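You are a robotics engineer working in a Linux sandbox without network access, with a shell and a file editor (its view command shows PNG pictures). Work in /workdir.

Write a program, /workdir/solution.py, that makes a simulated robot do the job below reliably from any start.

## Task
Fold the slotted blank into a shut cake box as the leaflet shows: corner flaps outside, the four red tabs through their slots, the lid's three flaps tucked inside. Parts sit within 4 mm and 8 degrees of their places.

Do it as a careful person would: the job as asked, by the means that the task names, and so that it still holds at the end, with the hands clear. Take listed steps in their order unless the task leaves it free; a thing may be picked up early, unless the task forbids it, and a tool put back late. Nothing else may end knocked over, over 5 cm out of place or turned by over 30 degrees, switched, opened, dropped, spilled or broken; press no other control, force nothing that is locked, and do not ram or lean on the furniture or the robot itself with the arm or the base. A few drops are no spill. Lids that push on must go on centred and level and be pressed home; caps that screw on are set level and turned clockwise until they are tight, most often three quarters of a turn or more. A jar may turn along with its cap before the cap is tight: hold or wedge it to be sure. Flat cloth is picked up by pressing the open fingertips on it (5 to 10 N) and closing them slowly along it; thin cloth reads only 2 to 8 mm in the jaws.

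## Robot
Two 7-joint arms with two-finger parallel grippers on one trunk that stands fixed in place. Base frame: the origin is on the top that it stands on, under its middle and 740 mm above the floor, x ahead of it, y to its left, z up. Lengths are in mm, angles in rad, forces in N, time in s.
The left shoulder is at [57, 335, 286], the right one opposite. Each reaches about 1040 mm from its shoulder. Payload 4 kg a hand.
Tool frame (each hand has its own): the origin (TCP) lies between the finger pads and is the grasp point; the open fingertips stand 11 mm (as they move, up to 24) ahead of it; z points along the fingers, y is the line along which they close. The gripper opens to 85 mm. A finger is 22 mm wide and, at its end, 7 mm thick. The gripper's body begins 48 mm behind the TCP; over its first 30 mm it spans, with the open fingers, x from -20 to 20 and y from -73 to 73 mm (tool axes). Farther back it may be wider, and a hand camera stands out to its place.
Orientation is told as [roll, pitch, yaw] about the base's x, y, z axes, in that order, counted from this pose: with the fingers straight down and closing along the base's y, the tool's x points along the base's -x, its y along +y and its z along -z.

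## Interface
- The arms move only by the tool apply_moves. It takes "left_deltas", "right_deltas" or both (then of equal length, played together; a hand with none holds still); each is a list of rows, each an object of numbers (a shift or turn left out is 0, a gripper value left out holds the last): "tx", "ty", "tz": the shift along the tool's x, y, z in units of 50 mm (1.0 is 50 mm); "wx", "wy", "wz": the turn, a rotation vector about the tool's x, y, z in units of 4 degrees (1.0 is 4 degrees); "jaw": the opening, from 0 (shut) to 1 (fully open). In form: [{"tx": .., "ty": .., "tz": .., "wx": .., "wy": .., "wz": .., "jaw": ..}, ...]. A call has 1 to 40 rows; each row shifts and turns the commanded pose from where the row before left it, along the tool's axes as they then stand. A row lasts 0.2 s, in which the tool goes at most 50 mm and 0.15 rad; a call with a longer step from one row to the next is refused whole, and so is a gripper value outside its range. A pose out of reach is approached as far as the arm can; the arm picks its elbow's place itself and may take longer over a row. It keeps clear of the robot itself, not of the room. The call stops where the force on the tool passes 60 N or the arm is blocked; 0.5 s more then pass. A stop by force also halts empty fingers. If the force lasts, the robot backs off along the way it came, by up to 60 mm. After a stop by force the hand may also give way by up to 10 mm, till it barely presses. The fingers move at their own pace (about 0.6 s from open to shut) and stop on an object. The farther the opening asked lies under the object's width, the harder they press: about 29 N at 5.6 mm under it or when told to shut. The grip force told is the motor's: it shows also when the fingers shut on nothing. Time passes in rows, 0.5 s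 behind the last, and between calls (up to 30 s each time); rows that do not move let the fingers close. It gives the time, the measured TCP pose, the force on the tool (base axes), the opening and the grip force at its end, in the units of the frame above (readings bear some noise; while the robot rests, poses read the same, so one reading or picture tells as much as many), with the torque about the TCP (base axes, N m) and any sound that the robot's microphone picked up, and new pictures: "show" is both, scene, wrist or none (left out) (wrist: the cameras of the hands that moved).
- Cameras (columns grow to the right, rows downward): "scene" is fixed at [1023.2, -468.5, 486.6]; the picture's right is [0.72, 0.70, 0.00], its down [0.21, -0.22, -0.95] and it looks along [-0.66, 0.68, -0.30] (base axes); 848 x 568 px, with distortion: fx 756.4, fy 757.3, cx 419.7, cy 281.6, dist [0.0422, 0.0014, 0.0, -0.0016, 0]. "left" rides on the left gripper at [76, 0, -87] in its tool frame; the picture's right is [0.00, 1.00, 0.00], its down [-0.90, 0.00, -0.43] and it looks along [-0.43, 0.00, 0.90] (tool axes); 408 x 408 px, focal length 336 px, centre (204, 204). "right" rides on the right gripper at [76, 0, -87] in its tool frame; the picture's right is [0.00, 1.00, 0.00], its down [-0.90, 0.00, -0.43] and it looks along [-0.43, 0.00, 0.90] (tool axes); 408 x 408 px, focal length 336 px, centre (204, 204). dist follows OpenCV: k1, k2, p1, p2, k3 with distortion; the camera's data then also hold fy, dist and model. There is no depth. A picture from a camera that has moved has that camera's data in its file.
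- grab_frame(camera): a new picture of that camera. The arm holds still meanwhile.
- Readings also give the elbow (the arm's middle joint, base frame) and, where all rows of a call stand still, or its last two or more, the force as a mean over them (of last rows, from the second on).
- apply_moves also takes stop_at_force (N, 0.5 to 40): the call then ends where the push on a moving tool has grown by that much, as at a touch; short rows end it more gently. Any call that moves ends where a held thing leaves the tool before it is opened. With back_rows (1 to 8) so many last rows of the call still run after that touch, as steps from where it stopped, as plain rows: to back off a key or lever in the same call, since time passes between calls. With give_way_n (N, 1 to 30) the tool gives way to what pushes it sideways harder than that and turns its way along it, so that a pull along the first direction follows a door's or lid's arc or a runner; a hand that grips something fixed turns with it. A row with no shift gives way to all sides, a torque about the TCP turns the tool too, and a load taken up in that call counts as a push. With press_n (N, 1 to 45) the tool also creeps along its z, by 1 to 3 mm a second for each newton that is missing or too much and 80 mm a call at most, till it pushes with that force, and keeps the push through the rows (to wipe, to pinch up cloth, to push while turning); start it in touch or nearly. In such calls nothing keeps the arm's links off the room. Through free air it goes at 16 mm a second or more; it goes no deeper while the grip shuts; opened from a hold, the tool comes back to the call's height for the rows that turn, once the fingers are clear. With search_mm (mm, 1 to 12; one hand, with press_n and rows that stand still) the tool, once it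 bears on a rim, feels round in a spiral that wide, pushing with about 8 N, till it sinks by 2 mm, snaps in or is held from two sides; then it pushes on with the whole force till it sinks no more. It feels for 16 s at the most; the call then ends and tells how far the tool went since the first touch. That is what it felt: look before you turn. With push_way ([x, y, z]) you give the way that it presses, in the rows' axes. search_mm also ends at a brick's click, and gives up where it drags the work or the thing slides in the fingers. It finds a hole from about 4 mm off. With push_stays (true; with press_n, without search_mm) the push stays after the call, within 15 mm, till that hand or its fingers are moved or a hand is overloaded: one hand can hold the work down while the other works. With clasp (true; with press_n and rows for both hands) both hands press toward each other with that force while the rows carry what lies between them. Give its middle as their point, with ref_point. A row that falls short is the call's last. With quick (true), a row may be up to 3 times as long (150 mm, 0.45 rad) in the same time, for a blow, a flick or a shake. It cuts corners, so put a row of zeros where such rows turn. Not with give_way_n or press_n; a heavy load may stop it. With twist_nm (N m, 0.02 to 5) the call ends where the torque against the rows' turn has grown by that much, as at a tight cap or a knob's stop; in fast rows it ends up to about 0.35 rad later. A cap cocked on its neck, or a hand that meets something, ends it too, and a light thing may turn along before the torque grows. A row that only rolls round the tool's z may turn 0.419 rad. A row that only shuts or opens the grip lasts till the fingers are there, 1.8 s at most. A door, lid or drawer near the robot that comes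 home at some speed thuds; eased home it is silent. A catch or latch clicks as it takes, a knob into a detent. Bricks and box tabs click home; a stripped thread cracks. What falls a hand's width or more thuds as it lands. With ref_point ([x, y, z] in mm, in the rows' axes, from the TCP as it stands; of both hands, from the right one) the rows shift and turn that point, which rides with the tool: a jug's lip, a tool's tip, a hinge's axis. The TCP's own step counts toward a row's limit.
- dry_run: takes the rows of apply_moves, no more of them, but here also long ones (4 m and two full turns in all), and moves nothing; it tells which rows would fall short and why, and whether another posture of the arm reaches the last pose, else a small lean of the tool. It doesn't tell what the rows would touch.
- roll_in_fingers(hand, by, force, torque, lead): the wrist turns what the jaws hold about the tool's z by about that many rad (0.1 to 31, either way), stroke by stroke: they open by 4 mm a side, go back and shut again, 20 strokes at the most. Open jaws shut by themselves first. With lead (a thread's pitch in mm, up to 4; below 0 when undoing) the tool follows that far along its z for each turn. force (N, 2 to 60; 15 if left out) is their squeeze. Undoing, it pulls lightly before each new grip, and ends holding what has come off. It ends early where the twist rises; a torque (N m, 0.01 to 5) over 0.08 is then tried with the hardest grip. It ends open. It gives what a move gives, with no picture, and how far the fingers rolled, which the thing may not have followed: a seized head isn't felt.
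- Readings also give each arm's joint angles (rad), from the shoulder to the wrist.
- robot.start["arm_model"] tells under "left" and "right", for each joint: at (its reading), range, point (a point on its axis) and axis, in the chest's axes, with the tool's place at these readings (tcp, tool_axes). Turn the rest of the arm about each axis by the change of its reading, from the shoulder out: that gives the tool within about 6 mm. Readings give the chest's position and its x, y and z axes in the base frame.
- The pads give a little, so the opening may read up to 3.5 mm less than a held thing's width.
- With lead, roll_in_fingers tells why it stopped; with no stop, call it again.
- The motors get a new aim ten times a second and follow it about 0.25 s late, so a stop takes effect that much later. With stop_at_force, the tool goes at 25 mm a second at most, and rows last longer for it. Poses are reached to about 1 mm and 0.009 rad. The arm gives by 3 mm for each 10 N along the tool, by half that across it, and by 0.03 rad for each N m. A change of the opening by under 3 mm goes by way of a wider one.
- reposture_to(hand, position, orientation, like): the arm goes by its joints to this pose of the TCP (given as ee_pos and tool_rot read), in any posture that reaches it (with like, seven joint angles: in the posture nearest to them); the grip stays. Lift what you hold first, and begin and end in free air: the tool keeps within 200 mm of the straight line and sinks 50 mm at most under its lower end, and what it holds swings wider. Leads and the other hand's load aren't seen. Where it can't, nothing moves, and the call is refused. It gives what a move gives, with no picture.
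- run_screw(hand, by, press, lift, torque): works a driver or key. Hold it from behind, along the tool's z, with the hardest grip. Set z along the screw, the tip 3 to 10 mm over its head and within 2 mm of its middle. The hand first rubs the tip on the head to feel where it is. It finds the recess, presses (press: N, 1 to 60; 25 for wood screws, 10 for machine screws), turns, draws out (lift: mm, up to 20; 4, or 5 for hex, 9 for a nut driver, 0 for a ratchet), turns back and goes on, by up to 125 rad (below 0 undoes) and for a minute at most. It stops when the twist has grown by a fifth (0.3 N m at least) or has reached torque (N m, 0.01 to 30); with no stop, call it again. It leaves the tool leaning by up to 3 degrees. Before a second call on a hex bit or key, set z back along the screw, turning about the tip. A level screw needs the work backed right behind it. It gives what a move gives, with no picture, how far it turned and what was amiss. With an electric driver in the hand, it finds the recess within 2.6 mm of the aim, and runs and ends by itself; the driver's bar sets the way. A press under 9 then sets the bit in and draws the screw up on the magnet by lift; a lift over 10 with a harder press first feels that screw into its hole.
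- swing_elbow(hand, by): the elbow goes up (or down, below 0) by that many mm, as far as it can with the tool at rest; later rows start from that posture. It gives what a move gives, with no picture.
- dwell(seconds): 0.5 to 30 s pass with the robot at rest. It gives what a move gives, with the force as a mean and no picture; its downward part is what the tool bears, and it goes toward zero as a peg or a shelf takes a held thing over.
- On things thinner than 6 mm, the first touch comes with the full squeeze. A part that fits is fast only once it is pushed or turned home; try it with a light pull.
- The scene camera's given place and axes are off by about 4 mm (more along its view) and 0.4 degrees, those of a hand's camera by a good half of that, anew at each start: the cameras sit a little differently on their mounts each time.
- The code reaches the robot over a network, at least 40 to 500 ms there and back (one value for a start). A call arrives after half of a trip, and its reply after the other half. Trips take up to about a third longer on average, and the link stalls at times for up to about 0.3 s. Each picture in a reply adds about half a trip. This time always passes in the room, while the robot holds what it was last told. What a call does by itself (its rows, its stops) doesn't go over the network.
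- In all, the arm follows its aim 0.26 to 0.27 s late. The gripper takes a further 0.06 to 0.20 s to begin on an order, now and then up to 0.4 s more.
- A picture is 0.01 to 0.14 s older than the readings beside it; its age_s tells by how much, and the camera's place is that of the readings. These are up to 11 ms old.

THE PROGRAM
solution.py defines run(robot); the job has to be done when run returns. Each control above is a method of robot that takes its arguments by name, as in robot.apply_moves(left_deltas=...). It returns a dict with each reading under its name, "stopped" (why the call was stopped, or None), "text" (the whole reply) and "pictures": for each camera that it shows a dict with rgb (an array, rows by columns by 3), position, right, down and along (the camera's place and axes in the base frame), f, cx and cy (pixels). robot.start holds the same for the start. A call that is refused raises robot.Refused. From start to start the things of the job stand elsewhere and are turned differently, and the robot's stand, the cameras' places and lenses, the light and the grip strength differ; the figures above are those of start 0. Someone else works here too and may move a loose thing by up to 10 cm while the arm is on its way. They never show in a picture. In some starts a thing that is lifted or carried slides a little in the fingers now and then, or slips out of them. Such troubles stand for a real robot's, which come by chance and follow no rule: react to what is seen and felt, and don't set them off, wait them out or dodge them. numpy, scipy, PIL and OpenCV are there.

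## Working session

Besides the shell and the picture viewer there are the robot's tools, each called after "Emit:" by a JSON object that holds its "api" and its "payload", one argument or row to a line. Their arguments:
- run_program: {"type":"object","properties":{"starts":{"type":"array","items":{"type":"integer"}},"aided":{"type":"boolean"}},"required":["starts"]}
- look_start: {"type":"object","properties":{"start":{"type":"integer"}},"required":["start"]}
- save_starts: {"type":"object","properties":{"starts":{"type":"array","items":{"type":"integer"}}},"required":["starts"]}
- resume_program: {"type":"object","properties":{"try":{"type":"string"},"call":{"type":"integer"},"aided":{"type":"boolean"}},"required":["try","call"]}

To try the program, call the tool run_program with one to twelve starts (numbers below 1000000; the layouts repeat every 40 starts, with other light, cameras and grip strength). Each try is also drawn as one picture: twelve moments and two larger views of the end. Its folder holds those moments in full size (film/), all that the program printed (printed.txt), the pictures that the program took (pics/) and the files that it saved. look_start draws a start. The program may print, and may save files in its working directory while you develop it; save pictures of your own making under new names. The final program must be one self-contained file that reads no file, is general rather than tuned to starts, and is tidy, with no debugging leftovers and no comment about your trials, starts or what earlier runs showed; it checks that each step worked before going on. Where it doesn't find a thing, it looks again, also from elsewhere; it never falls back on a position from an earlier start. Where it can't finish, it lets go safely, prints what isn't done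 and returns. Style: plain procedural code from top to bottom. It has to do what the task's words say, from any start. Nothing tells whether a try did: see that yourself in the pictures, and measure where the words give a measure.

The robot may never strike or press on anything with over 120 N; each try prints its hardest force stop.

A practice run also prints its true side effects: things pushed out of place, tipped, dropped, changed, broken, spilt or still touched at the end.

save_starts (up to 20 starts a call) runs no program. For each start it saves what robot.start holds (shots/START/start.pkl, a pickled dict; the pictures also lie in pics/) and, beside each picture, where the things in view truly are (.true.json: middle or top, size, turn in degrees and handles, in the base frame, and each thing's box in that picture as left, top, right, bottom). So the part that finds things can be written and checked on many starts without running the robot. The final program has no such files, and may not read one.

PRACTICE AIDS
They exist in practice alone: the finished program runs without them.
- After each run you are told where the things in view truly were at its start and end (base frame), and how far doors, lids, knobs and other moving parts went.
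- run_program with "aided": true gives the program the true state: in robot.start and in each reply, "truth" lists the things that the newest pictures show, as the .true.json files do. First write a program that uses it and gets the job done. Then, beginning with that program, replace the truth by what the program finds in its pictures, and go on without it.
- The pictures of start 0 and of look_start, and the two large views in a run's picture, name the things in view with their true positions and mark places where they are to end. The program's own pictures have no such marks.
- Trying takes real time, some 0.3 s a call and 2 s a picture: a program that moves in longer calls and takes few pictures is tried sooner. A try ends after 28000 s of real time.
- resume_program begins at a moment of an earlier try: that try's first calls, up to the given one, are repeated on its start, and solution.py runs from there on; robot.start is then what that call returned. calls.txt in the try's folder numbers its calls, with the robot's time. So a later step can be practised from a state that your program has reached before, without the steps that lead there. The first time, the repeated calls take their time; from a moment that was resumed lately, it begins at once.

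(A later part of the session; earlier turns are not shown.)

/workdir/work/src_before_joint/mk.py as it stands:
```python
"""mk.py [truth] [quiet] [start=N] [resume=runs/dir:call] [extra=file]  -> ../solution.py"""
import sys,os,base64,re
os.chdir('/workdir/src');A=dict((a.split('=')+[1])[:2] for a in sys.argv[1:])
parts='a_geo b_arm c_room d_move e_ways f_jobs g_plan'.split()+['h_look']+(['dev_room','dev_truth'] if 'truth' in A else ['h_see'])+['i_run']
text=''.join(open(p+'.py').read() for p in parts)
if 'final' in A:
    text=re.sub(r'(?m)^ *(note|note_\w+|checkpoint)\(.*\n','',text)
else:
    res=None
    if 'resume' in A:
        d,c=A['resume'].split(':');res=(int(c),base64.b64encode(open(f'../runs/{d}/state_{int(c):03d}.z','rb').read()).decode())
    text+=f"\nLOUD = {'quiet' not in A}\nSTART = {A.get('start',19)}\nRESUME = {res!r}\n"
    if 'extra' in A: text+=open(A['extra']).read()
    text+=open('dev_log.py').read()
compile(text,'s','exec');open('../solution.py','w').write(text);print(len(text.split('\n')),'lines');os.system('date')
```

```bash
cd /workdir/src; awk '$1>=372 && $1<=422' ../runs/046_start57/log.txt | grep -v "STATE\|Error\|resync" | cut -c1-150; grep -h -A12 "lid_job" ../runs/04[256]_*/log.txt | grep " way \|TRUE\|lid_job" | cut -c1-110 | awk '{$1="";$2="";print}' | sed 's/TRUE.*\] fw/ => fw/; s/flcf.* rw/rw/; s/frcf.*//' | tr '\n' ' ' | sed 's/lid_job/\n/g' | cut -c1-220
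```

```text
374 1298     see take_stock scene ok 369/505 clash 0.01 shift [-0.9 -1.1 -0.3] err [-1.1 -1.2 -0.3] flt-14 frt-16
374 1298  TRUE [167.  92. -30.  -0.] fw90 bw90 l0 tf88 lw92 ldf94 flcf89 flt90 blcf89 blt88 rw90 rdf94 frcf88 frt90 brcf89 brt90
374 1298 lid_job lid left 1.28
375 1308       leg right off 0.24 [-0.24  0.01 -0.24 -0.01  0.01  0.01 -0.01] None
376 1309     see aim right ok 225/276 clash 0.01 shift [1.1 1.5 0.5] err [0.  0.1 0.1] flt-14 frt-15
378 1313   way right 38 20 0 1 F [ 1. -3. 14.]
381 1319     see aim left ok 230/263 clash 0.00 shift [0.1 2.4 0.2] err [-0.1  0.1  0.1] flt-14 frt-16
382 1328   way left 0 35 16 1 F [ 0.  7. 16.]
385 1334       scan left lid 90 -> 48 gain 13086 of 26409
385 1334     see inspect left ok 94/122 clash 0.00 shift [-2.3 -2.9  0.7] err [-0.1 -0.1  0.3] flt-14 frt-16 ldf-5 tf12 unseen flcf blcf
387 1341     see inspect right ok 229/270 clash 0.01 shift [ 0.6 -0.3 -0.3] err [ 0.5 -0.4  0. ] flt-14 frt-15 ldf-3 tf10
389 1350     see take_stock scene ok 302/404 clash 0.01 shift [0.3 0.5 0. ] err [0.8 0.1 0.1] flt-14 frt-15 ldf-3 tf4
389 1350  TRUE [165.  91. -29.  -0.] fw90 bw90 l49 tf78 lw92 ldf98 flcf89 flt90 blcf89 blt88 rw90 rdf94 frcf88 frt90 brcf89 brt89
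389 1350 lid_job lid left 1.40
390 1361       leg right off 0.24 [-0.24  0.01 -0.23 -0.01 -0.01  0.    0.02] None
391 1362     see aim right ok 238/273 clash 0.01 shift [-0.3 -0.4 -0.1] err [ 0.5 -0.3 -0. ] flt-14 frt-15 ldf-3 tf3
393 1367   way right 38 20 0 1 F [ 1. -2. 11.]
395 1371     see aim left ok 97/119 clash 0.00 shift [-0.6  1.5  0. ] err [-0.1  0.  -0. ] flt-14 frt-16 tf3
396 1377   way left 0 35 16 1 F [-1.  6.  8.]
399 1384       scan left lid 90 -> 51 gain 14606 of 30074
399 1384     see inspect left ok 94/112 clash 0.00 shift [4.2 1.  0.9] err [ 0.3  0.6 -0.4] flt-14 frt-16 ldf-4 tf-7 unseen flcf blcf brcf
401 1390     see inspect right ok 233/261 clash 0.02 shift [ 0.4 -0.7  0.3] err [ 0.7 -0.  -0.1] flt-14 frt-16 tf-5 unseen flcf
403 1400     see take_stock scene ok 301/417 clash 0.01 shift [0.3 0.9 0.2] err [1.  0.8 0.1] flt-14 frt-16
403 1400  TRUE [169.  93. -28.  -0.] fw90 bw89 l52 tf88 lw92 ldf99 flcf89 flt90 blcf89 blt88 rw90 rdf94 frcf88 frt90 brcf89 brt89
403 1400 TROUBLE matmul: Input operand 1 has a mismatch in its core dimension 0, with gufunc signature (n?,k),(k,m?)->(n?,m?) (size 0 is different fro
404 1400     see take_stock scene ok 302/407 clash 0.01 shift [-0.2  0.1  0. ] err [0.8 1.  0.2] flt-14 frt-16 rw-3
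404 1400  TRUE [169.  93. -28.  -0.] fw90 bw89 l52 tf88 lw92 ldf99 flcf89 flt90 blcf89 blt88 rw90 rdf94 frcf88 frt90 brcf89 brt89
404 1400 lid_job lid left 1.74
405 1413       leg right off 0.34 [-0.34  0.01 -0.34 -0.01  0.03 -0.   -0.02] None
406 1415       leg right off 0.34 [-0.34  0.01 -0.34 -0.01  0.02 -0.   -0.02] None
407 1417       leg right off 0.34 [-0.34  0.01 -0.34 -0.01  0.02 -0.   -0.02] None
408 1418       leg right off 0.34 [-0.34  0.01 -0.34 -0.01  0.02 -0.   -0.02] None
409 1420     see aim right ok 242/282 clash 0.01 shift [-0.3 -1.  -0. ] err [ 0.5 -0.   0.1] flt-14 frt-16
412 1425   way right 38 20 0 1 F [ 1. -1. 12.]
414 1431     see aim left ok 96/164 clash 0.00 shift [0.5 2.6 0.7] err [1.3 0.8 0.7] flt-14 frt-16
415 1436   way left 0 25 16 1 F [1. 2. 3.]
418 1443     see inspect left ok 103/112 clash 0.01 shift [-0.8 -1.   0.2] err [ 0.1 -0.5  0.3] flt-14 frt-16 unseen blcf
420 1450     see inspect right ok 221/261 clash 0.00 shift [ 0.2  0.7 -0.1] err [0.3 0.2 0.2] flt-14 frt-16
422 1460     see take_stock scene ok 229/323 clash 0.00 shift [ 0.7 -0.2 -0.3] err [ 1.   0.  -0.1] flt-14 frt-16
422 1460  TRUE [169.  95. -27.  -0.] fw90 bw90 l90 tf90 lw91 ldf99 flcf88 flt90 blcf89 blt88 rw90 rdf94 frcf88 frt90 brcf89 brt89
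422 1460 end t0 fw90 bw90 l90 tf89 lw91 ldf98 flcf90 flt77 blcf90 blt85 rw90 rdf94 frcf90 frt74 brcf90 brt83
  
 lid right 1.44   way left -38 28 0 1 F [-2. -1. 11.]   way right 0 25 -16 1 F [0. 0. 3.]   
 lid left 0.99   way right -38 20 -12 1 F [-2. 1. 11.]   way left 0 25 -16 1 F [1. 1. 3.]   
 lid right 1.29   way left 38 20 12 1 F [ 2. -1. 11.]   way right 0 25 -16 1 F [-0. -1. 3.]   
 lid left 1.40   way right 38 20 12 1 F [ 1. 0. 10.]   way left 0 25 16 1 F [ 0. -2. 2.]   
 lid left 1.49   way right 38 20 0 1 F [ 1. -1. 13.]   way left 0 25 0 1 F [0. 2. 2.]   
 lid right 1.21   way left -38 28 -12 1 F [ 1. -2. 11.]   way right 0 25 -32 1 F [-1. -0. 1.]   
 lid left 1.43   way right 38 20 0 1 F [ 2. 1. 10.]   way left 0 35 16 1 F [1. 3. 5.]   
 lid right 1.39   way left -38 20 -12 1 F [-1. -3. 11.]   way right 0 25 0 1 F [-0. 3. 17.]   
 lid right 1.47   way left -38 20 -12 1 F [ 0. -3. 12.]   way right 0 25 0 1 F [ 1. -0. 3.]   
 lid right 1.35   way left 38 20 0 1 F [ 0. -2. 10.]   way right 0 25 0 1 F [-0. 1. 3.]    => fw90 bw90 l91 tf89 lw90 ldf94 rw90 rdf95 fr   
 lid right 1.29   way left 38 20 12 1 F [ 4. -2. 10.]   way right 0 25 -16 1 F [1. 1. 3.]    => fw90 bw90 l91 tf90 lw90 ldf94 rw91 rdf96 fr   
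 lid left 0.68   way right 38 13 24 1 F [ 0. -1. 10.]   way left 0 25 16 1 F [0. 3. 4.]    => fw90 bw90 l90 tf89 lw90 ldf95 rw90 rdf94    
 lid left 0.68   way right 38 13 24 1 F [ 0. -2. 13.]   way left 0 25 16 1 F [0. 1. 4.]    => fw88 bw90 l90 tf87 lw90 ldf95 rw90 rdf95    
 lid left 1.28   way right 38 20 0 1 F [ 1. -3. 14.]   way left 0 35 16 1 F [ 0. 7. 16.]    => fw90 bw90 l49 tf78 lw92 ldf98 rw90 rdf94    
 lid left 1.40   way right 38 20 0 1 F [ 1. -2. 11.]   way left 0 35 16 1 F [-1. 6. 8.]    => fw90 bw89 l52 tf88 lw92 ldf99 rw90 rdf94    
 lid left 1.74   way right 38 20 0 1 F [ 1. -1. 12.]   way left 0 25 16 1 F [1. 2. 3.]   
 lid right 1.19   way left 38 13 0 1 F [ 1. -1. 10.]   way right 0 15 -32 -1 F [0. 4. 3.]    => fw90 bw90 l90 tf89 lw90 ldf95 rw90 rdf96 fr 
```

```bash
cd /workdir/src; wc -l *.py; cat mk.py; ls ../runs | tail -20
```

```text
   145 a_geo.py
   148 b_arm.py
    99 c_room.py
   197 d_move.py
    61 dev_fake.py
   159 dev_log.py
    12 dev_room.py
    90 dev_truth.py
   265 e_ways.py
     4 ed.py
   129 f_jobs.py
   220 g_plan.py
   291 h_card.py
   117 h_eye.py
   186 h_look.py
    94 h_room.py
   200 i_run.py
    15 mk.py
    11 t1.py
     8 t10.py
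     9 t11.py
    15 t12.py
    20 t13.py
     6 t14.py
     6 t15.py
     9 t16.py
     9 t17.py
    20 t18.py
    20 t19.py
    11 t2.py
    10 t20.py
    11 t21.py
    12 t22.py
     8 t23.py
    18 t24.py
    34 t25.py
    22 t26.py
    15 t27.py
    10 t28.py
    18 t29.py
    35 t3.py
     8 t30.py
    38 t4.py
    12 t5.py
    20 t6.py
    30 t7.py
     7 t8.py
    11 t9.py
    36 t_eye.py
    10 t_load.py
    15 t_plan.py
    24 t_tip.py
    57 x1.py
    29 x2.py
    36 x_bench.py
    22 x_drag.py
    25 x_loosen.py
    29 x_probe.py
     8 x_survey.py
  3186 total
"""mk.py [final] [quiet] [resume=dir:call] [extra=file]  -> ../solution.py"""
import sys,os,base64,re
os.chdir('/workdir/src');A=dict((a.split('=')+[1])[:2] for a in sys.argv[1:])
parts='a_geo b_arm c_room d_move e_ways f_jobs g_plan h_eye h_card h_room h_look i_run'.split()
text='\n\n\n'.join(open(p+'.py').read().strip('\n') for p in parts)+'\n'
if 'final' in A:
    text=re.sub(r'(?m)^ *(note|note_\w+|checkpoint)\(.*\n','',text)
else:
    res=None
    if 'resume' in A:
        d,c=A['resume'].split(':');res=(int(c),base64.b64encode(open(f'../runs/{d}/state_{int(c):03d}.z','rb').read()).decode())
    text+=f"\nLOUD = {'quiet' not in A}\nRESUME = {res!r}\n"
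    text+=open('dev_log.py').read()
    if 'extra' in A: text+=open(A['extra']).read()
compile(text,'s','exec');open('../solution.py','w').write(text);print(len(text.split('\n')),'lines');os.system('date')
042_start3
042_start36
042_start4
042_start6
042_start7
042_start8
043_start3
044_start3
045_start42
045_start43
045_start47
045_start48
045_start53
045_start76
046_start44
046_start49
046_start54
046_start55
046_start57
046_start83
```

```bash
cd /workdir/src; cat a_geo.py b_arm.py c_room.py
```

```text
"""Folds the slotted blank into a shut cake box, following the leaflet.

Lengths are in mm and card angles in degrees. Poses are 4 x 4 matrices. The blank's own
frame lies on the table under the middle of its base, x to the right and y toward the lid.
"""
import contextlib
import itertools

import cv2
import numpy as np
from scipy import ndimage
from scipy.spatial import cKDTree
from scipy.spatial.transform import Rotation

X, Y, Z = np.eye(3)
HANDS = ('left', 'right')
OTHER = {'left': 'right', 'right': 'left'}
SIDES = {'left': -1, 'right': 1}


# ---------------------------------------------------------------- geometry

def unit(v):
    v = np.asarray(v, float)
    return v / np.maximum(np.linalg.norm(v, axis=-1, keepdims=True), 1e-12)


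def turn(axis, degrees):
    return Rotation.from_rotvec(np.radians(degrees) * unit(axis)).as_matrix()


def pose(position, axes=np.eye(3)):
    matrix = np.eye(4)
    matrix[:3, :3], matrix[:3, 3] = axes, position
    return matrix


def moved(matrix, points):
    return np.asarray(points, float) @ np.swapaxes(matrix[..., :3, :3], -1, -2) + matrix[..., None, :3, 3]


def on_table(places):
    """The poses of places (x, y, yaw in degrees) on the table."""
    places = np.asarray(places, float)
    poses = np.tile(np.eye(4), (*places.shape[:-1], 1, 1))
    cosine, sine = np.cos(np.radians(places[..., 2])), np.sin(np.radians(places[..., 2]))
    poses[..., 0, 0], poses[..., 0, 1], poses[..., 1, 0], poses[..., 1, 1] = cosine, -sine, sine, cosine
    poses[..., :2, 3] = places[..., :2]
    return poses


def place_of(ground):
    return np.array([*ground[:2, 3], np.degrees(np.arctan2(ground[1, 0], ground[0, 0]))])


def axes_from(z, x):
    z = unit(z)
    x = unit(x - z * (x @ z))
    return np.column_stack([x, np.cross(z, x), z])


def thinned(points, spacing):
    return points[np.unique(np.rint(points / spacing), axis=0, return_index=True)[1]]


def wrap(degrees):
    return (degrees + 180) % 360 - 180


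def apart(a, b):
    """Distance in mm and angle in rad between two poses."""
    cosine = (np.trace(a[:3, :3].T @ b[:3, :3]) - 1) / 2
    return np.linalg.norm(a[:3, 3] - b[:3, 3]), np.arccos(np.clip(cosine, -1, 1))


def between(a, b, mm, rad):
    """Evenly spaced poses after a, up to and including b."""
    distance, angle = apart(a, b)
    count = int(max(1, np.ceil(distance / mm), np.ceil(angle / rad)))
    shares = np.arange(1, count + 1)[:, None] / count
    spin = Rotation.from_matrix(a[:3, :3].T @ b[:3, :3]).as_rotvec()
    poses = np.tile(np.eye(4), (count, 1, 1))
    poses[:, :3, :3] = a[:3, :3] @ Rotation.from_rotvec(shares * spin).as_matrix()
    poses[:, :3, 3] = a[:3, 3] + shares * (b[:3, 3] - a[:3, 3])
    return list(poses)


# ---------------------------------------------------------------- the blank

# Each panel: its parent, the start of its crease there, the directions along and out from
# the crease, and its outline in those two directions.
PANELS = {'base': (None, (0, 0), (1, 0), (0, 1), [(-69, -61), (69, -61), (69, 61), (-69, 61)])}
PANELS['front wall'] = ('base', (0, -61), (1, 0), (0, -1), [(-70.7, 0), (70.7, 0), (70.7, 66.5), (-70.7, 66.5)])
PANELS['back wall'] = ('base', (0, 61), (1, 0), (0, 1), [(-71, 0), (71, 0), (71, 67), (-71, 67)])
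PANELS['lid'] = ('back wall', (0, 67), (1, 0), (0, 1), [(-66.6, 0), (66.6, 0), (66.6, 120), (-66.6, 120)])
PANELS['tuck flap'] = ('lid', (0, 120), (1, 0), (0, 1), [(-63, 0), (63, 0), (63, 13), (56.5, 19.6), (-56.5, 19.6), (-63, 13)])
for side, sign in SIDES.items():
    PANELS[f'{side} wall'] = ('base', (69 * sign, 0), (0, 1), (sign, 0), [(-59.7, 0), (59.7, 0), (59.7, 66.7), (-59.7, 66.7)])
    PANELS[f'{side} dust flap'] = ('lid', (66.6 * sign, 0), (0, 1), (sign, 0), [(1.8, 0), (116.8, 0), (62.2, 60.7)])
    for end in ('front', 'back'):
        PANELS[f'{end} {side} corner flap'] = (f'{end} wall', (71 * sign, 0), (0, 1), (sign, 0),
                                               [(2, 0), (65.7, 0), (64.7, 17.3), (42.5, 29.7), (4.3, 29.7)])
        PANELS[f'{end} {side} tab'] = (f'{end} {side} corner flap', (0, 30), (1, 0), (0, 1),
                                       [(9.8, 0), (28.6, 0), (28.6, 5), (25.2, 11.3), (13.7, 11.3), (9.8, 5)])

# A shape gives every crease's angle, and how far the tray is tipped on to its back wall.
FLAT = {'tipped': 0, 'front wall': 12, 'back wall': 0, 'lid': 0, 'tuck flap': 16}
for side in SIDES:
    FLAT.update({f'{side} wall': 14, f'{side} dust flap': 14})
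    for end in ('front', 'back'):
        FLAT.update({f'{end} {side} corner flap': 10, f'{end} {side} tab': 16})


def panel_frames(shape):
    """Each panel's frame: x along its crease, y out from it, z out of its inner face."""
    frames = {'base': pose([0, 61, 1], turn(X, -shape['tipped'])) @ pose([0, -61, 0])}
    for name, (parent, start, along, out, _) in PANELS.items():
        if parent:
            cosine, sine = np.cos(np.radians(shape[name])), np.sin(np.radians(shape[name]))
            frames[name] = frames[parent] @ np.array([[along[0], out[0] * cosine, -out[0] * sine, start[0]],
                                                      [along[1], out[1] * cosine, -out[1] * sine, start[1]],
                                                      [0, sine, cosine, 0], [0, 0, 0, 1]])
    return frames


def outline_dots(outline, step):
    """Points round an outline and on a coarser grid inside it."""
    corners = np.array(outline, float)
    dots = [np.linspace(a, b, int(np.linalg.norm(b - a) / step) + 1, endpoint=False)
            for a, b in zip(corners, np.roll(corners, -1, 0))]
    low, high = corners.min(0), corners.max(0)
    for dot in itertools.product(*[np.arange(low[i] + 2 * step, high[i] - step, 2 * step) for i in (0, 1)]):
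        if cv2.pointPolygonTest(corners.astype('f4'), dot, False) > 0:
            dots.append([dot])
    return np.pad(np.vstack(dots), ((0, 0), (0, 1)))


DOTS = {name: outline_dots(panel[4], 8) for name, panel in PANELS.items()}


def card_dots(shape, names=tuple(PANELS)):
    frames = panel_frames(shape)
    return np.vstack([moved(frames[name], DOTS[name]) for name in names])


# ---------------------------------------------------------------- the arms

SHOULDER = {'left': np.array([60, 330, 285.7]), 'right': np.array([60, -330, 285.7])}
JOINT_SIGN = {'left': np.array([-1, 1, 1, 1, 1, 1, 1]), 'right': np.array([1, 1, -1, 1, -1, 1, -1])}
UPPER_ARM, FOREARM, WRIST_TO_TCP = 420.8, 314.4, 309.5
JOINT_LOW = np.array([-3.054, -2.199, -3.054, 0.035, -3.054, -2.042, -3.054])
JOINT_HIGH = np.array([3.054, 2.199, 3.054, 2.531, 3.054, 2.042, 3.054])
JOINT_SPARE = np.array([0.1, 0.1, 0.25, 0.035, 0.12, 0.08, 0.12])
TOOL_DOWN = np.diag([-1.0, 1.0, -1.0])
FULLY_OPEN = 85.0

# Balls that cover a hand with shut fingers: x, y, z from the TCP, radius, and the share of
# the opening by which each moves outward.
HAND_BALLS = np.array([
    (0, 1, 13, 12, .5), (0, -1, 13, 12, -.5), (0, 6, -6, 17, .5), (0, -6, -6, 17, -.5),
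    (0, 16, -30, 23, .45), (0, -16, -30, 23, -.45), (0, 38, -62, 26, .12), (0, -38, -62, 26, -.12),
    (0, 0, -85, 40, 0), (-30, 0, -98, 30, 0), (80, 0, -98, 31, 0), (52, 0, -128, 22, 0), (0, 0, -135, 44, 0),
    (52, 24, -178, 28, 0), (52, -24, -178, 28, 0), (0, 0, -185, 46, 0), (0, 0, -240, 47, 0), (0, 0, -305, 56, 0)])
FINGER_BALLS = 8
RADII = np.r_[HAND_BALLS[:, 3], 50, 50, 50, 50, 58, 50, 50, 50]
# The elbow is wider along its axis, which counts where the two arms pass each other.
PASSING_RADII = RADII + np.r_[[0] * (len(HAND_BALLS) + 2), 10, 22, 18, 8, 0, 0]
BASE_BALLS = np.array([(*SHOULDER[hand][:2], z) for hand in HANDS for z in range(35, 290, 15)])
ARM = {hand: {} for hand in HANDS}


def fingertips_ahead(opening):
    return float(np.interp(opening, [0, 20, 42, 64, 85], [24, 23.9, 22.2, 17.8, 10.7]))


def tool_at(tip, axes, opening=0):
    """The tool pose that has the middle of its fingertips at this point."""
    return pose(tip - axes[:, 2] * fingertips_ahead(opening), axes)


def drawn_back(tool, mm):
    return tool @ pose([0, 0, -mm])


def finger_corners(axes, opening=0):
    """The corners of both fingertips, from their middle; the first four are the +y finger's."""
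    return np.array([(x, finger * (opening / 2 + y), 0)
                     for finger in (1, -1) for y in (0, 7) for x in (-11, 11)]) @ axes.T


def hand_balls(tools, opening):
    centres = HAND_BALLS[:, :3] + np.outer(HAND_BALLS[:, 4] * opening, Y)
    centres[:6, 2] += fingertips_ahead(opening) - 24
    return moved(tools, centres)


def arm_balls(hand, tools, elbows, opening):
    """Centres of the balls that cover the hand, the forearm and the upper arm."""
    wrists = tools[..., :3, 3] - WRIST_TO_TCP * tools[..., :3, 2]
    forearm = [elbows + share * (wrists - elbows) for share in (0.8, 0.6, 0.4, 0.2, 0)]
    upper = [elbows + share * (SHOULDER[hand] - elbows) for share in (0.18, 0.36, 0.54)]
    return np.concatenate([hand_balls(tools, opening), np.stack(forearm + upper, -2)], -2)


def gap_between(balls, others):
    """The least gap between two sets of balls (whole arms or only hands)."""
    square = ((balls ** 2).sum(-1)[..., :, None] + (others ** 2).sum(-1)[..., None, :]
              - 2 * balls @ np.swapaxes(others, -1, -2))
    radii = PASSING_RADII[:balls.shape[-2], None] + PASSING_RADII[:others.shape[-2]]
    return (np.sqrt(np.maximum(square, 0)) - radii).min((-1, -2))


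def gap_to_dots(tools, opening, dots, fingers=True):
    """The least gap between each tool pose's hand and some points, with or without its fingers."""
    local = (dots - tools[..., None, :3, 3]) @ tools[..., :3, :3]
    x, y = np.abs(local[..., 0]), np.abs(local[..., 1]) - opening / 2
    back = fingertips_ahead(opening) - local[..., 2]
    links = np.minimum(0.8 * (back - 8), 63 - 0.38 * opening)
    gap = np.maximum.reduce([x - 20, 0.8 * (y - links), 40 - back, back - 115, np.minimum(6 - y, 66 - back)])
    if fingers:
        gap = np.minimum(gap, np.maximum.reduce([x - 11, -y, 0.85 * (y - 7 - 0.6 * np.maximum(back - 4, 0)),
                                                 -back, back - 46]))
    for ball in HAND_BALLS[FINGER_BALLS:FINGER_BALLS + 5]:
        gap = np.minimum(gap, np.linalg.norm(local - ball[:3], axis=-1) - ball[3])
    return gap.min(-1)


def zyz_angles(axes):
    return (np.arctan2(axes[..., 1, 2], axes[..., 0, 2]), np.arccos(np.clip(axes[..., 2, 2], -1, 1)),
            np.arctan2(axes[..., 2, 1], -axes[..., 2, 0]))


def twin_angles(angles, twin, signs):
    """Where twin is set, the other three angles that give the same turn, with the outer two turned by these signs."""
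    first, middle, last = angles
    return first - twin * np.copysign(np.pi, signs[0]), np.where(twin, -middle, middle), last - twin * np.copysign(np.pi, signs[-1])


def usual_posture(hand, tools):
    """Joint angles and elbow places for tool poses: the elbow is up, but for the arm's chosen swivel."""
    wrists = tools[..., :3, 3] - WRIST_TO_TCP * tools[..., :3, 2]
    span = np.linalg.norm(wrists - SHOULDER[hand], axis=-1)
    ahead = unit(wrists - SHOULDER[hand])
    up, swivel = unit(Z - ahead * ahead[..., 2:]), np.radians(ARM[hand]['swivel'])
    up = up * np.cos(swivel) + np.cross(up, ahead) * np.sin(swivel)
    rise = np.arccos(np.clip((UPPER_ARM ** 2 + span ** 2 - FOREARM ** 2) / (2 * UPPER_ARM * span), -1, 1))[..., None]
    bend = np.arccos(np.clip((span ** 2 - UPPER_ARM ** 2 - FOREARM ** 2) / (2 * UPPER_ARM * FOREARM), -1, 1))
    upper, across = ahead * np.cos(rise) + up * np.sin(rise), np.cross(up, ahead)
    elbows = SHOULDER[hand] + UPPER_ARM * upper
    fore = unit(wrists - elbows)
    shoulder = zyz_angles(np.stack([np.cross(across, upper), across, upper], -1))
    wrist = zyz_angles(np.stack([np.cross(across, fore), across, fore], -2) @ (tools[..., :3, :3] * [-1, -1, 1]))
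    joints = [*twin_angles(shoulder, ARM[hand]['leans back'], (swivel, -swivel)), bend,
              *twin_angles(wrist, np.abs(wrist[0]) > 2.0, wrist)]
    return np.stack(joints, -1) * JOINT_SIGN[hand], elbows


def arm_at(hand, joints):
    """The tool poses and the elbow places at some sets of joint angles."""
    joints = joints * JOINT_SIGN[hand]
    upper = Rotation.from_euler('ZYZ', joints[:, :3]).as_matrix()
    fore = upper @ Rotation.from_rotvec(joints[:, 3:4] * Y).as_matrix()
    elbows, tools = SHOULDER[hand] + UPPER_ARM * upper[..., 2], np.tile(np.eye(4), (len(joints), 1, 1))
    tools[:, :3, :3] = fore @ Rotation.from_euler('ZYZ', joints[:, 4:]).as_matrix() * [-1, -1, 1]
    tools[:, :3, 3] = elbows + FOREARM * fore[..., 2] + WRIST_TO_TCP * tools[:, :3, 2]
    return tools, elbows


def forward(hand, joints):
    """The tool pose, the elbow and the Jacobian (m and rad) at these joint angles."""
    frame, point, axes, points = np.eye(3), SHOULDER[hand], [], []
    for index, angle in enumerate(joints * JOINT_SIGN[hand]):
        point = point + frame[:, 2] * {3: UPPER_ARM, 4: FOREARM}.get(index, 0)
        c, s = np.cos(angle), np.sin(angle)
        axes.append(frame[:, 1 if index % 2 else 2] * JOINT_SIGN[hand][index])
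        points.append(point)
        frame = frame @ ([[c, 0, s], [0, 1, 0], [-s, 0, c]] if index % 2 else [[c, -s, 0], [s, c, 0], [0, 0, 1]])
    tcp = point + WRIST_TO_TCP * frame[:, 2]
    jacobian = np.hstack([np.cross(axes, tcp - points) / 1000, axes]).T
    return pose(tcp, frame * [-1, -1, 1]), points[3], jacobian


def joint_step(hand, joints, goal):
    """The smallest change of the joints that brings the tool to a pose close by."""
    tool, _, jacobian = forward(hand, joints)
    spin = goal[:3, :3] @ tool[:3, :3].T
    error = np.r_[(goal[:3, 3] - tool[:3, 3]) / 1000, (spin - spin.T)[[2, 0, 1], [1, 2, 0]] / 2]
    return joints + jacobian.T @ np.linalg.solve(jacobian @ jacobian.T + 1e-6 * np.eye(6), error)


def joint_room(joints):
    """How far the joints are from their stops: under 0 is too near, 1 is ample."""
    return (np.minimum(joints - JOINT_LOW, JOINT_HIGH - joints) / JOINT_SPARE - 1).min(-1) / 1.5
# ---------------------------------------------------------------- the room

CELL = 10.0
GRID_LOW, GRID_SIZE = np.array([-350.0, -800.0, 0.0]), np.array([106, 161, 90])
GRID = GRID_LOW + CELL * np.stack(np.indices(GRID_SIZE, dtype='f4'), -1)
ROOM = {'screens': np.zeros((0, 3)), 'in doubt': False}


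def gap_to_stand(points):
    """Distance to the robot's mast, its foot and the two arm bases."""
    x, y, z = points[..., 0], points[..., 1], points[..., 2]
    foot = np.maximum(np.hypot(x, y) - 55, z - 75)
    plate = np.maximum.reduce([np.abs(x + 20) - 92, np.abs(y) - 32, np.abs(z - 85) - 35])
    pole = np.hypot(x + 0.27 * np.maximum(z - 110, 0), y) - 22
    bases = np.maximum(np.hypot(x - 60, np.abs(y) - 330) - 48 - 12 * (z > 135), z - 335)
    return np.minimum.reduce([foot, plate, pole, bases])


def gap_to_bounds(points):
    """Distance to where the arms don't go: off the map, close to the mast, or behind it."""
    x, y, z = points[..., 0], points[..., 1], points[..., 2]
    mast = np.hypot(np.maximum(x + 0.27 * np.maximum(z - 110, 0), 0), y) - np.interp(z, [200, 400, 520], [22, 30, 54])
    return np.minimum.reduce([mast.astype('f4'), x + 370, 820 - np.abs(y), 910 - z])


def depth_map(inside):
    """How far each cell lies inside a region; outside it is negative."""
    cells = ndimage.distance_transform_edt(inside) - ndimage.distance_transform_edt(~inside) + 0.5 - inside
    return (CELL * cells).astype('f4')


def set_room(walls, things, table):
    """Keeps distance maps for the cells that are filled and for the table's top, and the cells that block the view."""
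    stand, ROOM['in doubt'] = gap_to_stand(GRID), False
    bounds = np.minimum(stand, gap_to_bounds(GRID))
    ROOM['things'], ROOM['table'] = depth_map(~(walls | things)), depth_map(table)[..., None]
    ROOM['fixed'], ROOM['walls'] = np.minimum(ROOM['things'], bounds), np.minimum(depth_map(~walls), bounds)
    solid = things | (stand < -4)
    ROOM['screens'] = thinned(GRID[solid & ~ndimage.binary_erosion(solid)], 2 * CELL)


def room_map(name, points, smooth=False):
    cells = (points - GRID_LOW) / CELL
    if smooth:
        return ndimage.map_coordinates(ROOM[name], np.moveaxis(cells, -1, 0), order=1, mode='nearest')
    cells = np.clip(np.rint(cells).astype(int), 0, np.array(ROOM[name].shape) - 1)
    return ROOM[name][cells[..., 0], cells[..., 1], cells[..., 2]]


def air_room(name, balls, smooth=False):
    """How free an arm's balls are in a map of the room: under 0 is too near, 1 is ample."""
    gaps = room_map(name, balls, smooth) - RADII
    gaps[..., FINGER_BALLS:] = np.minimum(gaps[..., FINGER_BALLS:], balls[..., FINGER_BALLS:, 2] - RADII[FINGER_BALLS:])
    return (gaps.min(-1) - 4) / 25


def card_room(dots, rests, grounds):
    """How free the card is of other things, and how well the table bears it, at these poses."""
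    dots = moved(grounds, dots)
    stand = gap_to_stand(dots) - 10
    return np.minimum.reduce([(room_map('things', dots).min(-1) - 4) / 20,
                              (room_map('table', moved(grounds, rests)).min(-1) - 4) / 15,
                              np.where(dots[..., 2] > 22, stand / 15, 1 + stand.clip(-60, 0) / 80).min(-1)])


def tool_rooms(hand, tools, name):
    joints, elbows = usual_posture(hand, tools)
    return np.minimum(joint_room(joints), air_room(name, arm_balls(hand, tools, elbows, 40)))


def choose_posture(hand):
    """Chooses the swivel that serves an arm best in this room, and its parking place. An upper arm that
    leans back under a shelf can't pass the vertical, so it stays that way."""
    arm = ARM[hand]
    arm['leans back'] = bool(arm['joints'][1] < 0 and room_map('walls', SHOULDER[hand] + UPPER_ARM * Z) < 80)
    tools = np.array([pose(spot, axes) for spot in itertools.product((130, 230, 330), range(-200, 201, 100), (40, 140))
                      for axes in PRESS_AXES])
    scores = {}
    for arm['swivel'] in (0, *range(-45, -14, 10), *range(15, 46, 10)):
        scores[arm['swivel']] = (tool_rooms(hand, tools, 'walls').clip(0, 1) ** 0.3).mean() - 0.03 * bool(arm['swivel'])
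    arm['swivel'] = max(scores, key=scores.get)
    changes = np.array(list(itertools.product((0, -60, 60), (0, -60, -120, 60), (0, -30), (0, -35, -70, 35, 70), (0, -45, 45))))
    tools = np.array([pose([325 + x, -SIDES[hand] * (260 + y), 320 + z],
                           turn(Z, toward) @ turn(Y, 24) @ turn(Z, 180 + 7 * SIDES[hand] + roll) @ TOOL_DOWN)
                      for x, y, z, toward, roll in changes])
    upright = np.abs(usual_posture(hand, tools)[0][:, 1]) < 0.12
    arm['parking'] = tools[np.argmax(tool_rooms(hand, tools, 'fixed').clip(-3, 0.8) - upright - np.abs(changes).sum(1) / 600)]
    note('posture', hand, arm['swivel'], arm['leans back'], arm['parking'][:3, 3], arm['parking'][:3, 2].round(1), tool_rooms(hand, arm['parking'], 'fixed').round(1))


def set_parking():
    """Keeps a distance map for each arm, with the other one parked."""
    for hand in HANDS:
        choose_posture(hand)
    for hand, other in OTHER.items():
        parking = ARM[other]['parking']
        ROOM[hand] = ROOM['fixed']
        for centre, radius in zip(arm_balls(other, parking, usual_posture(other, parking)[1], 30), PASSING_RADII):
            ROOM[hand] = np.minimum(ROOM[hand], np.linalg.norm(GRID - centre.astype('f4'), axis=-1) - radius)
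```

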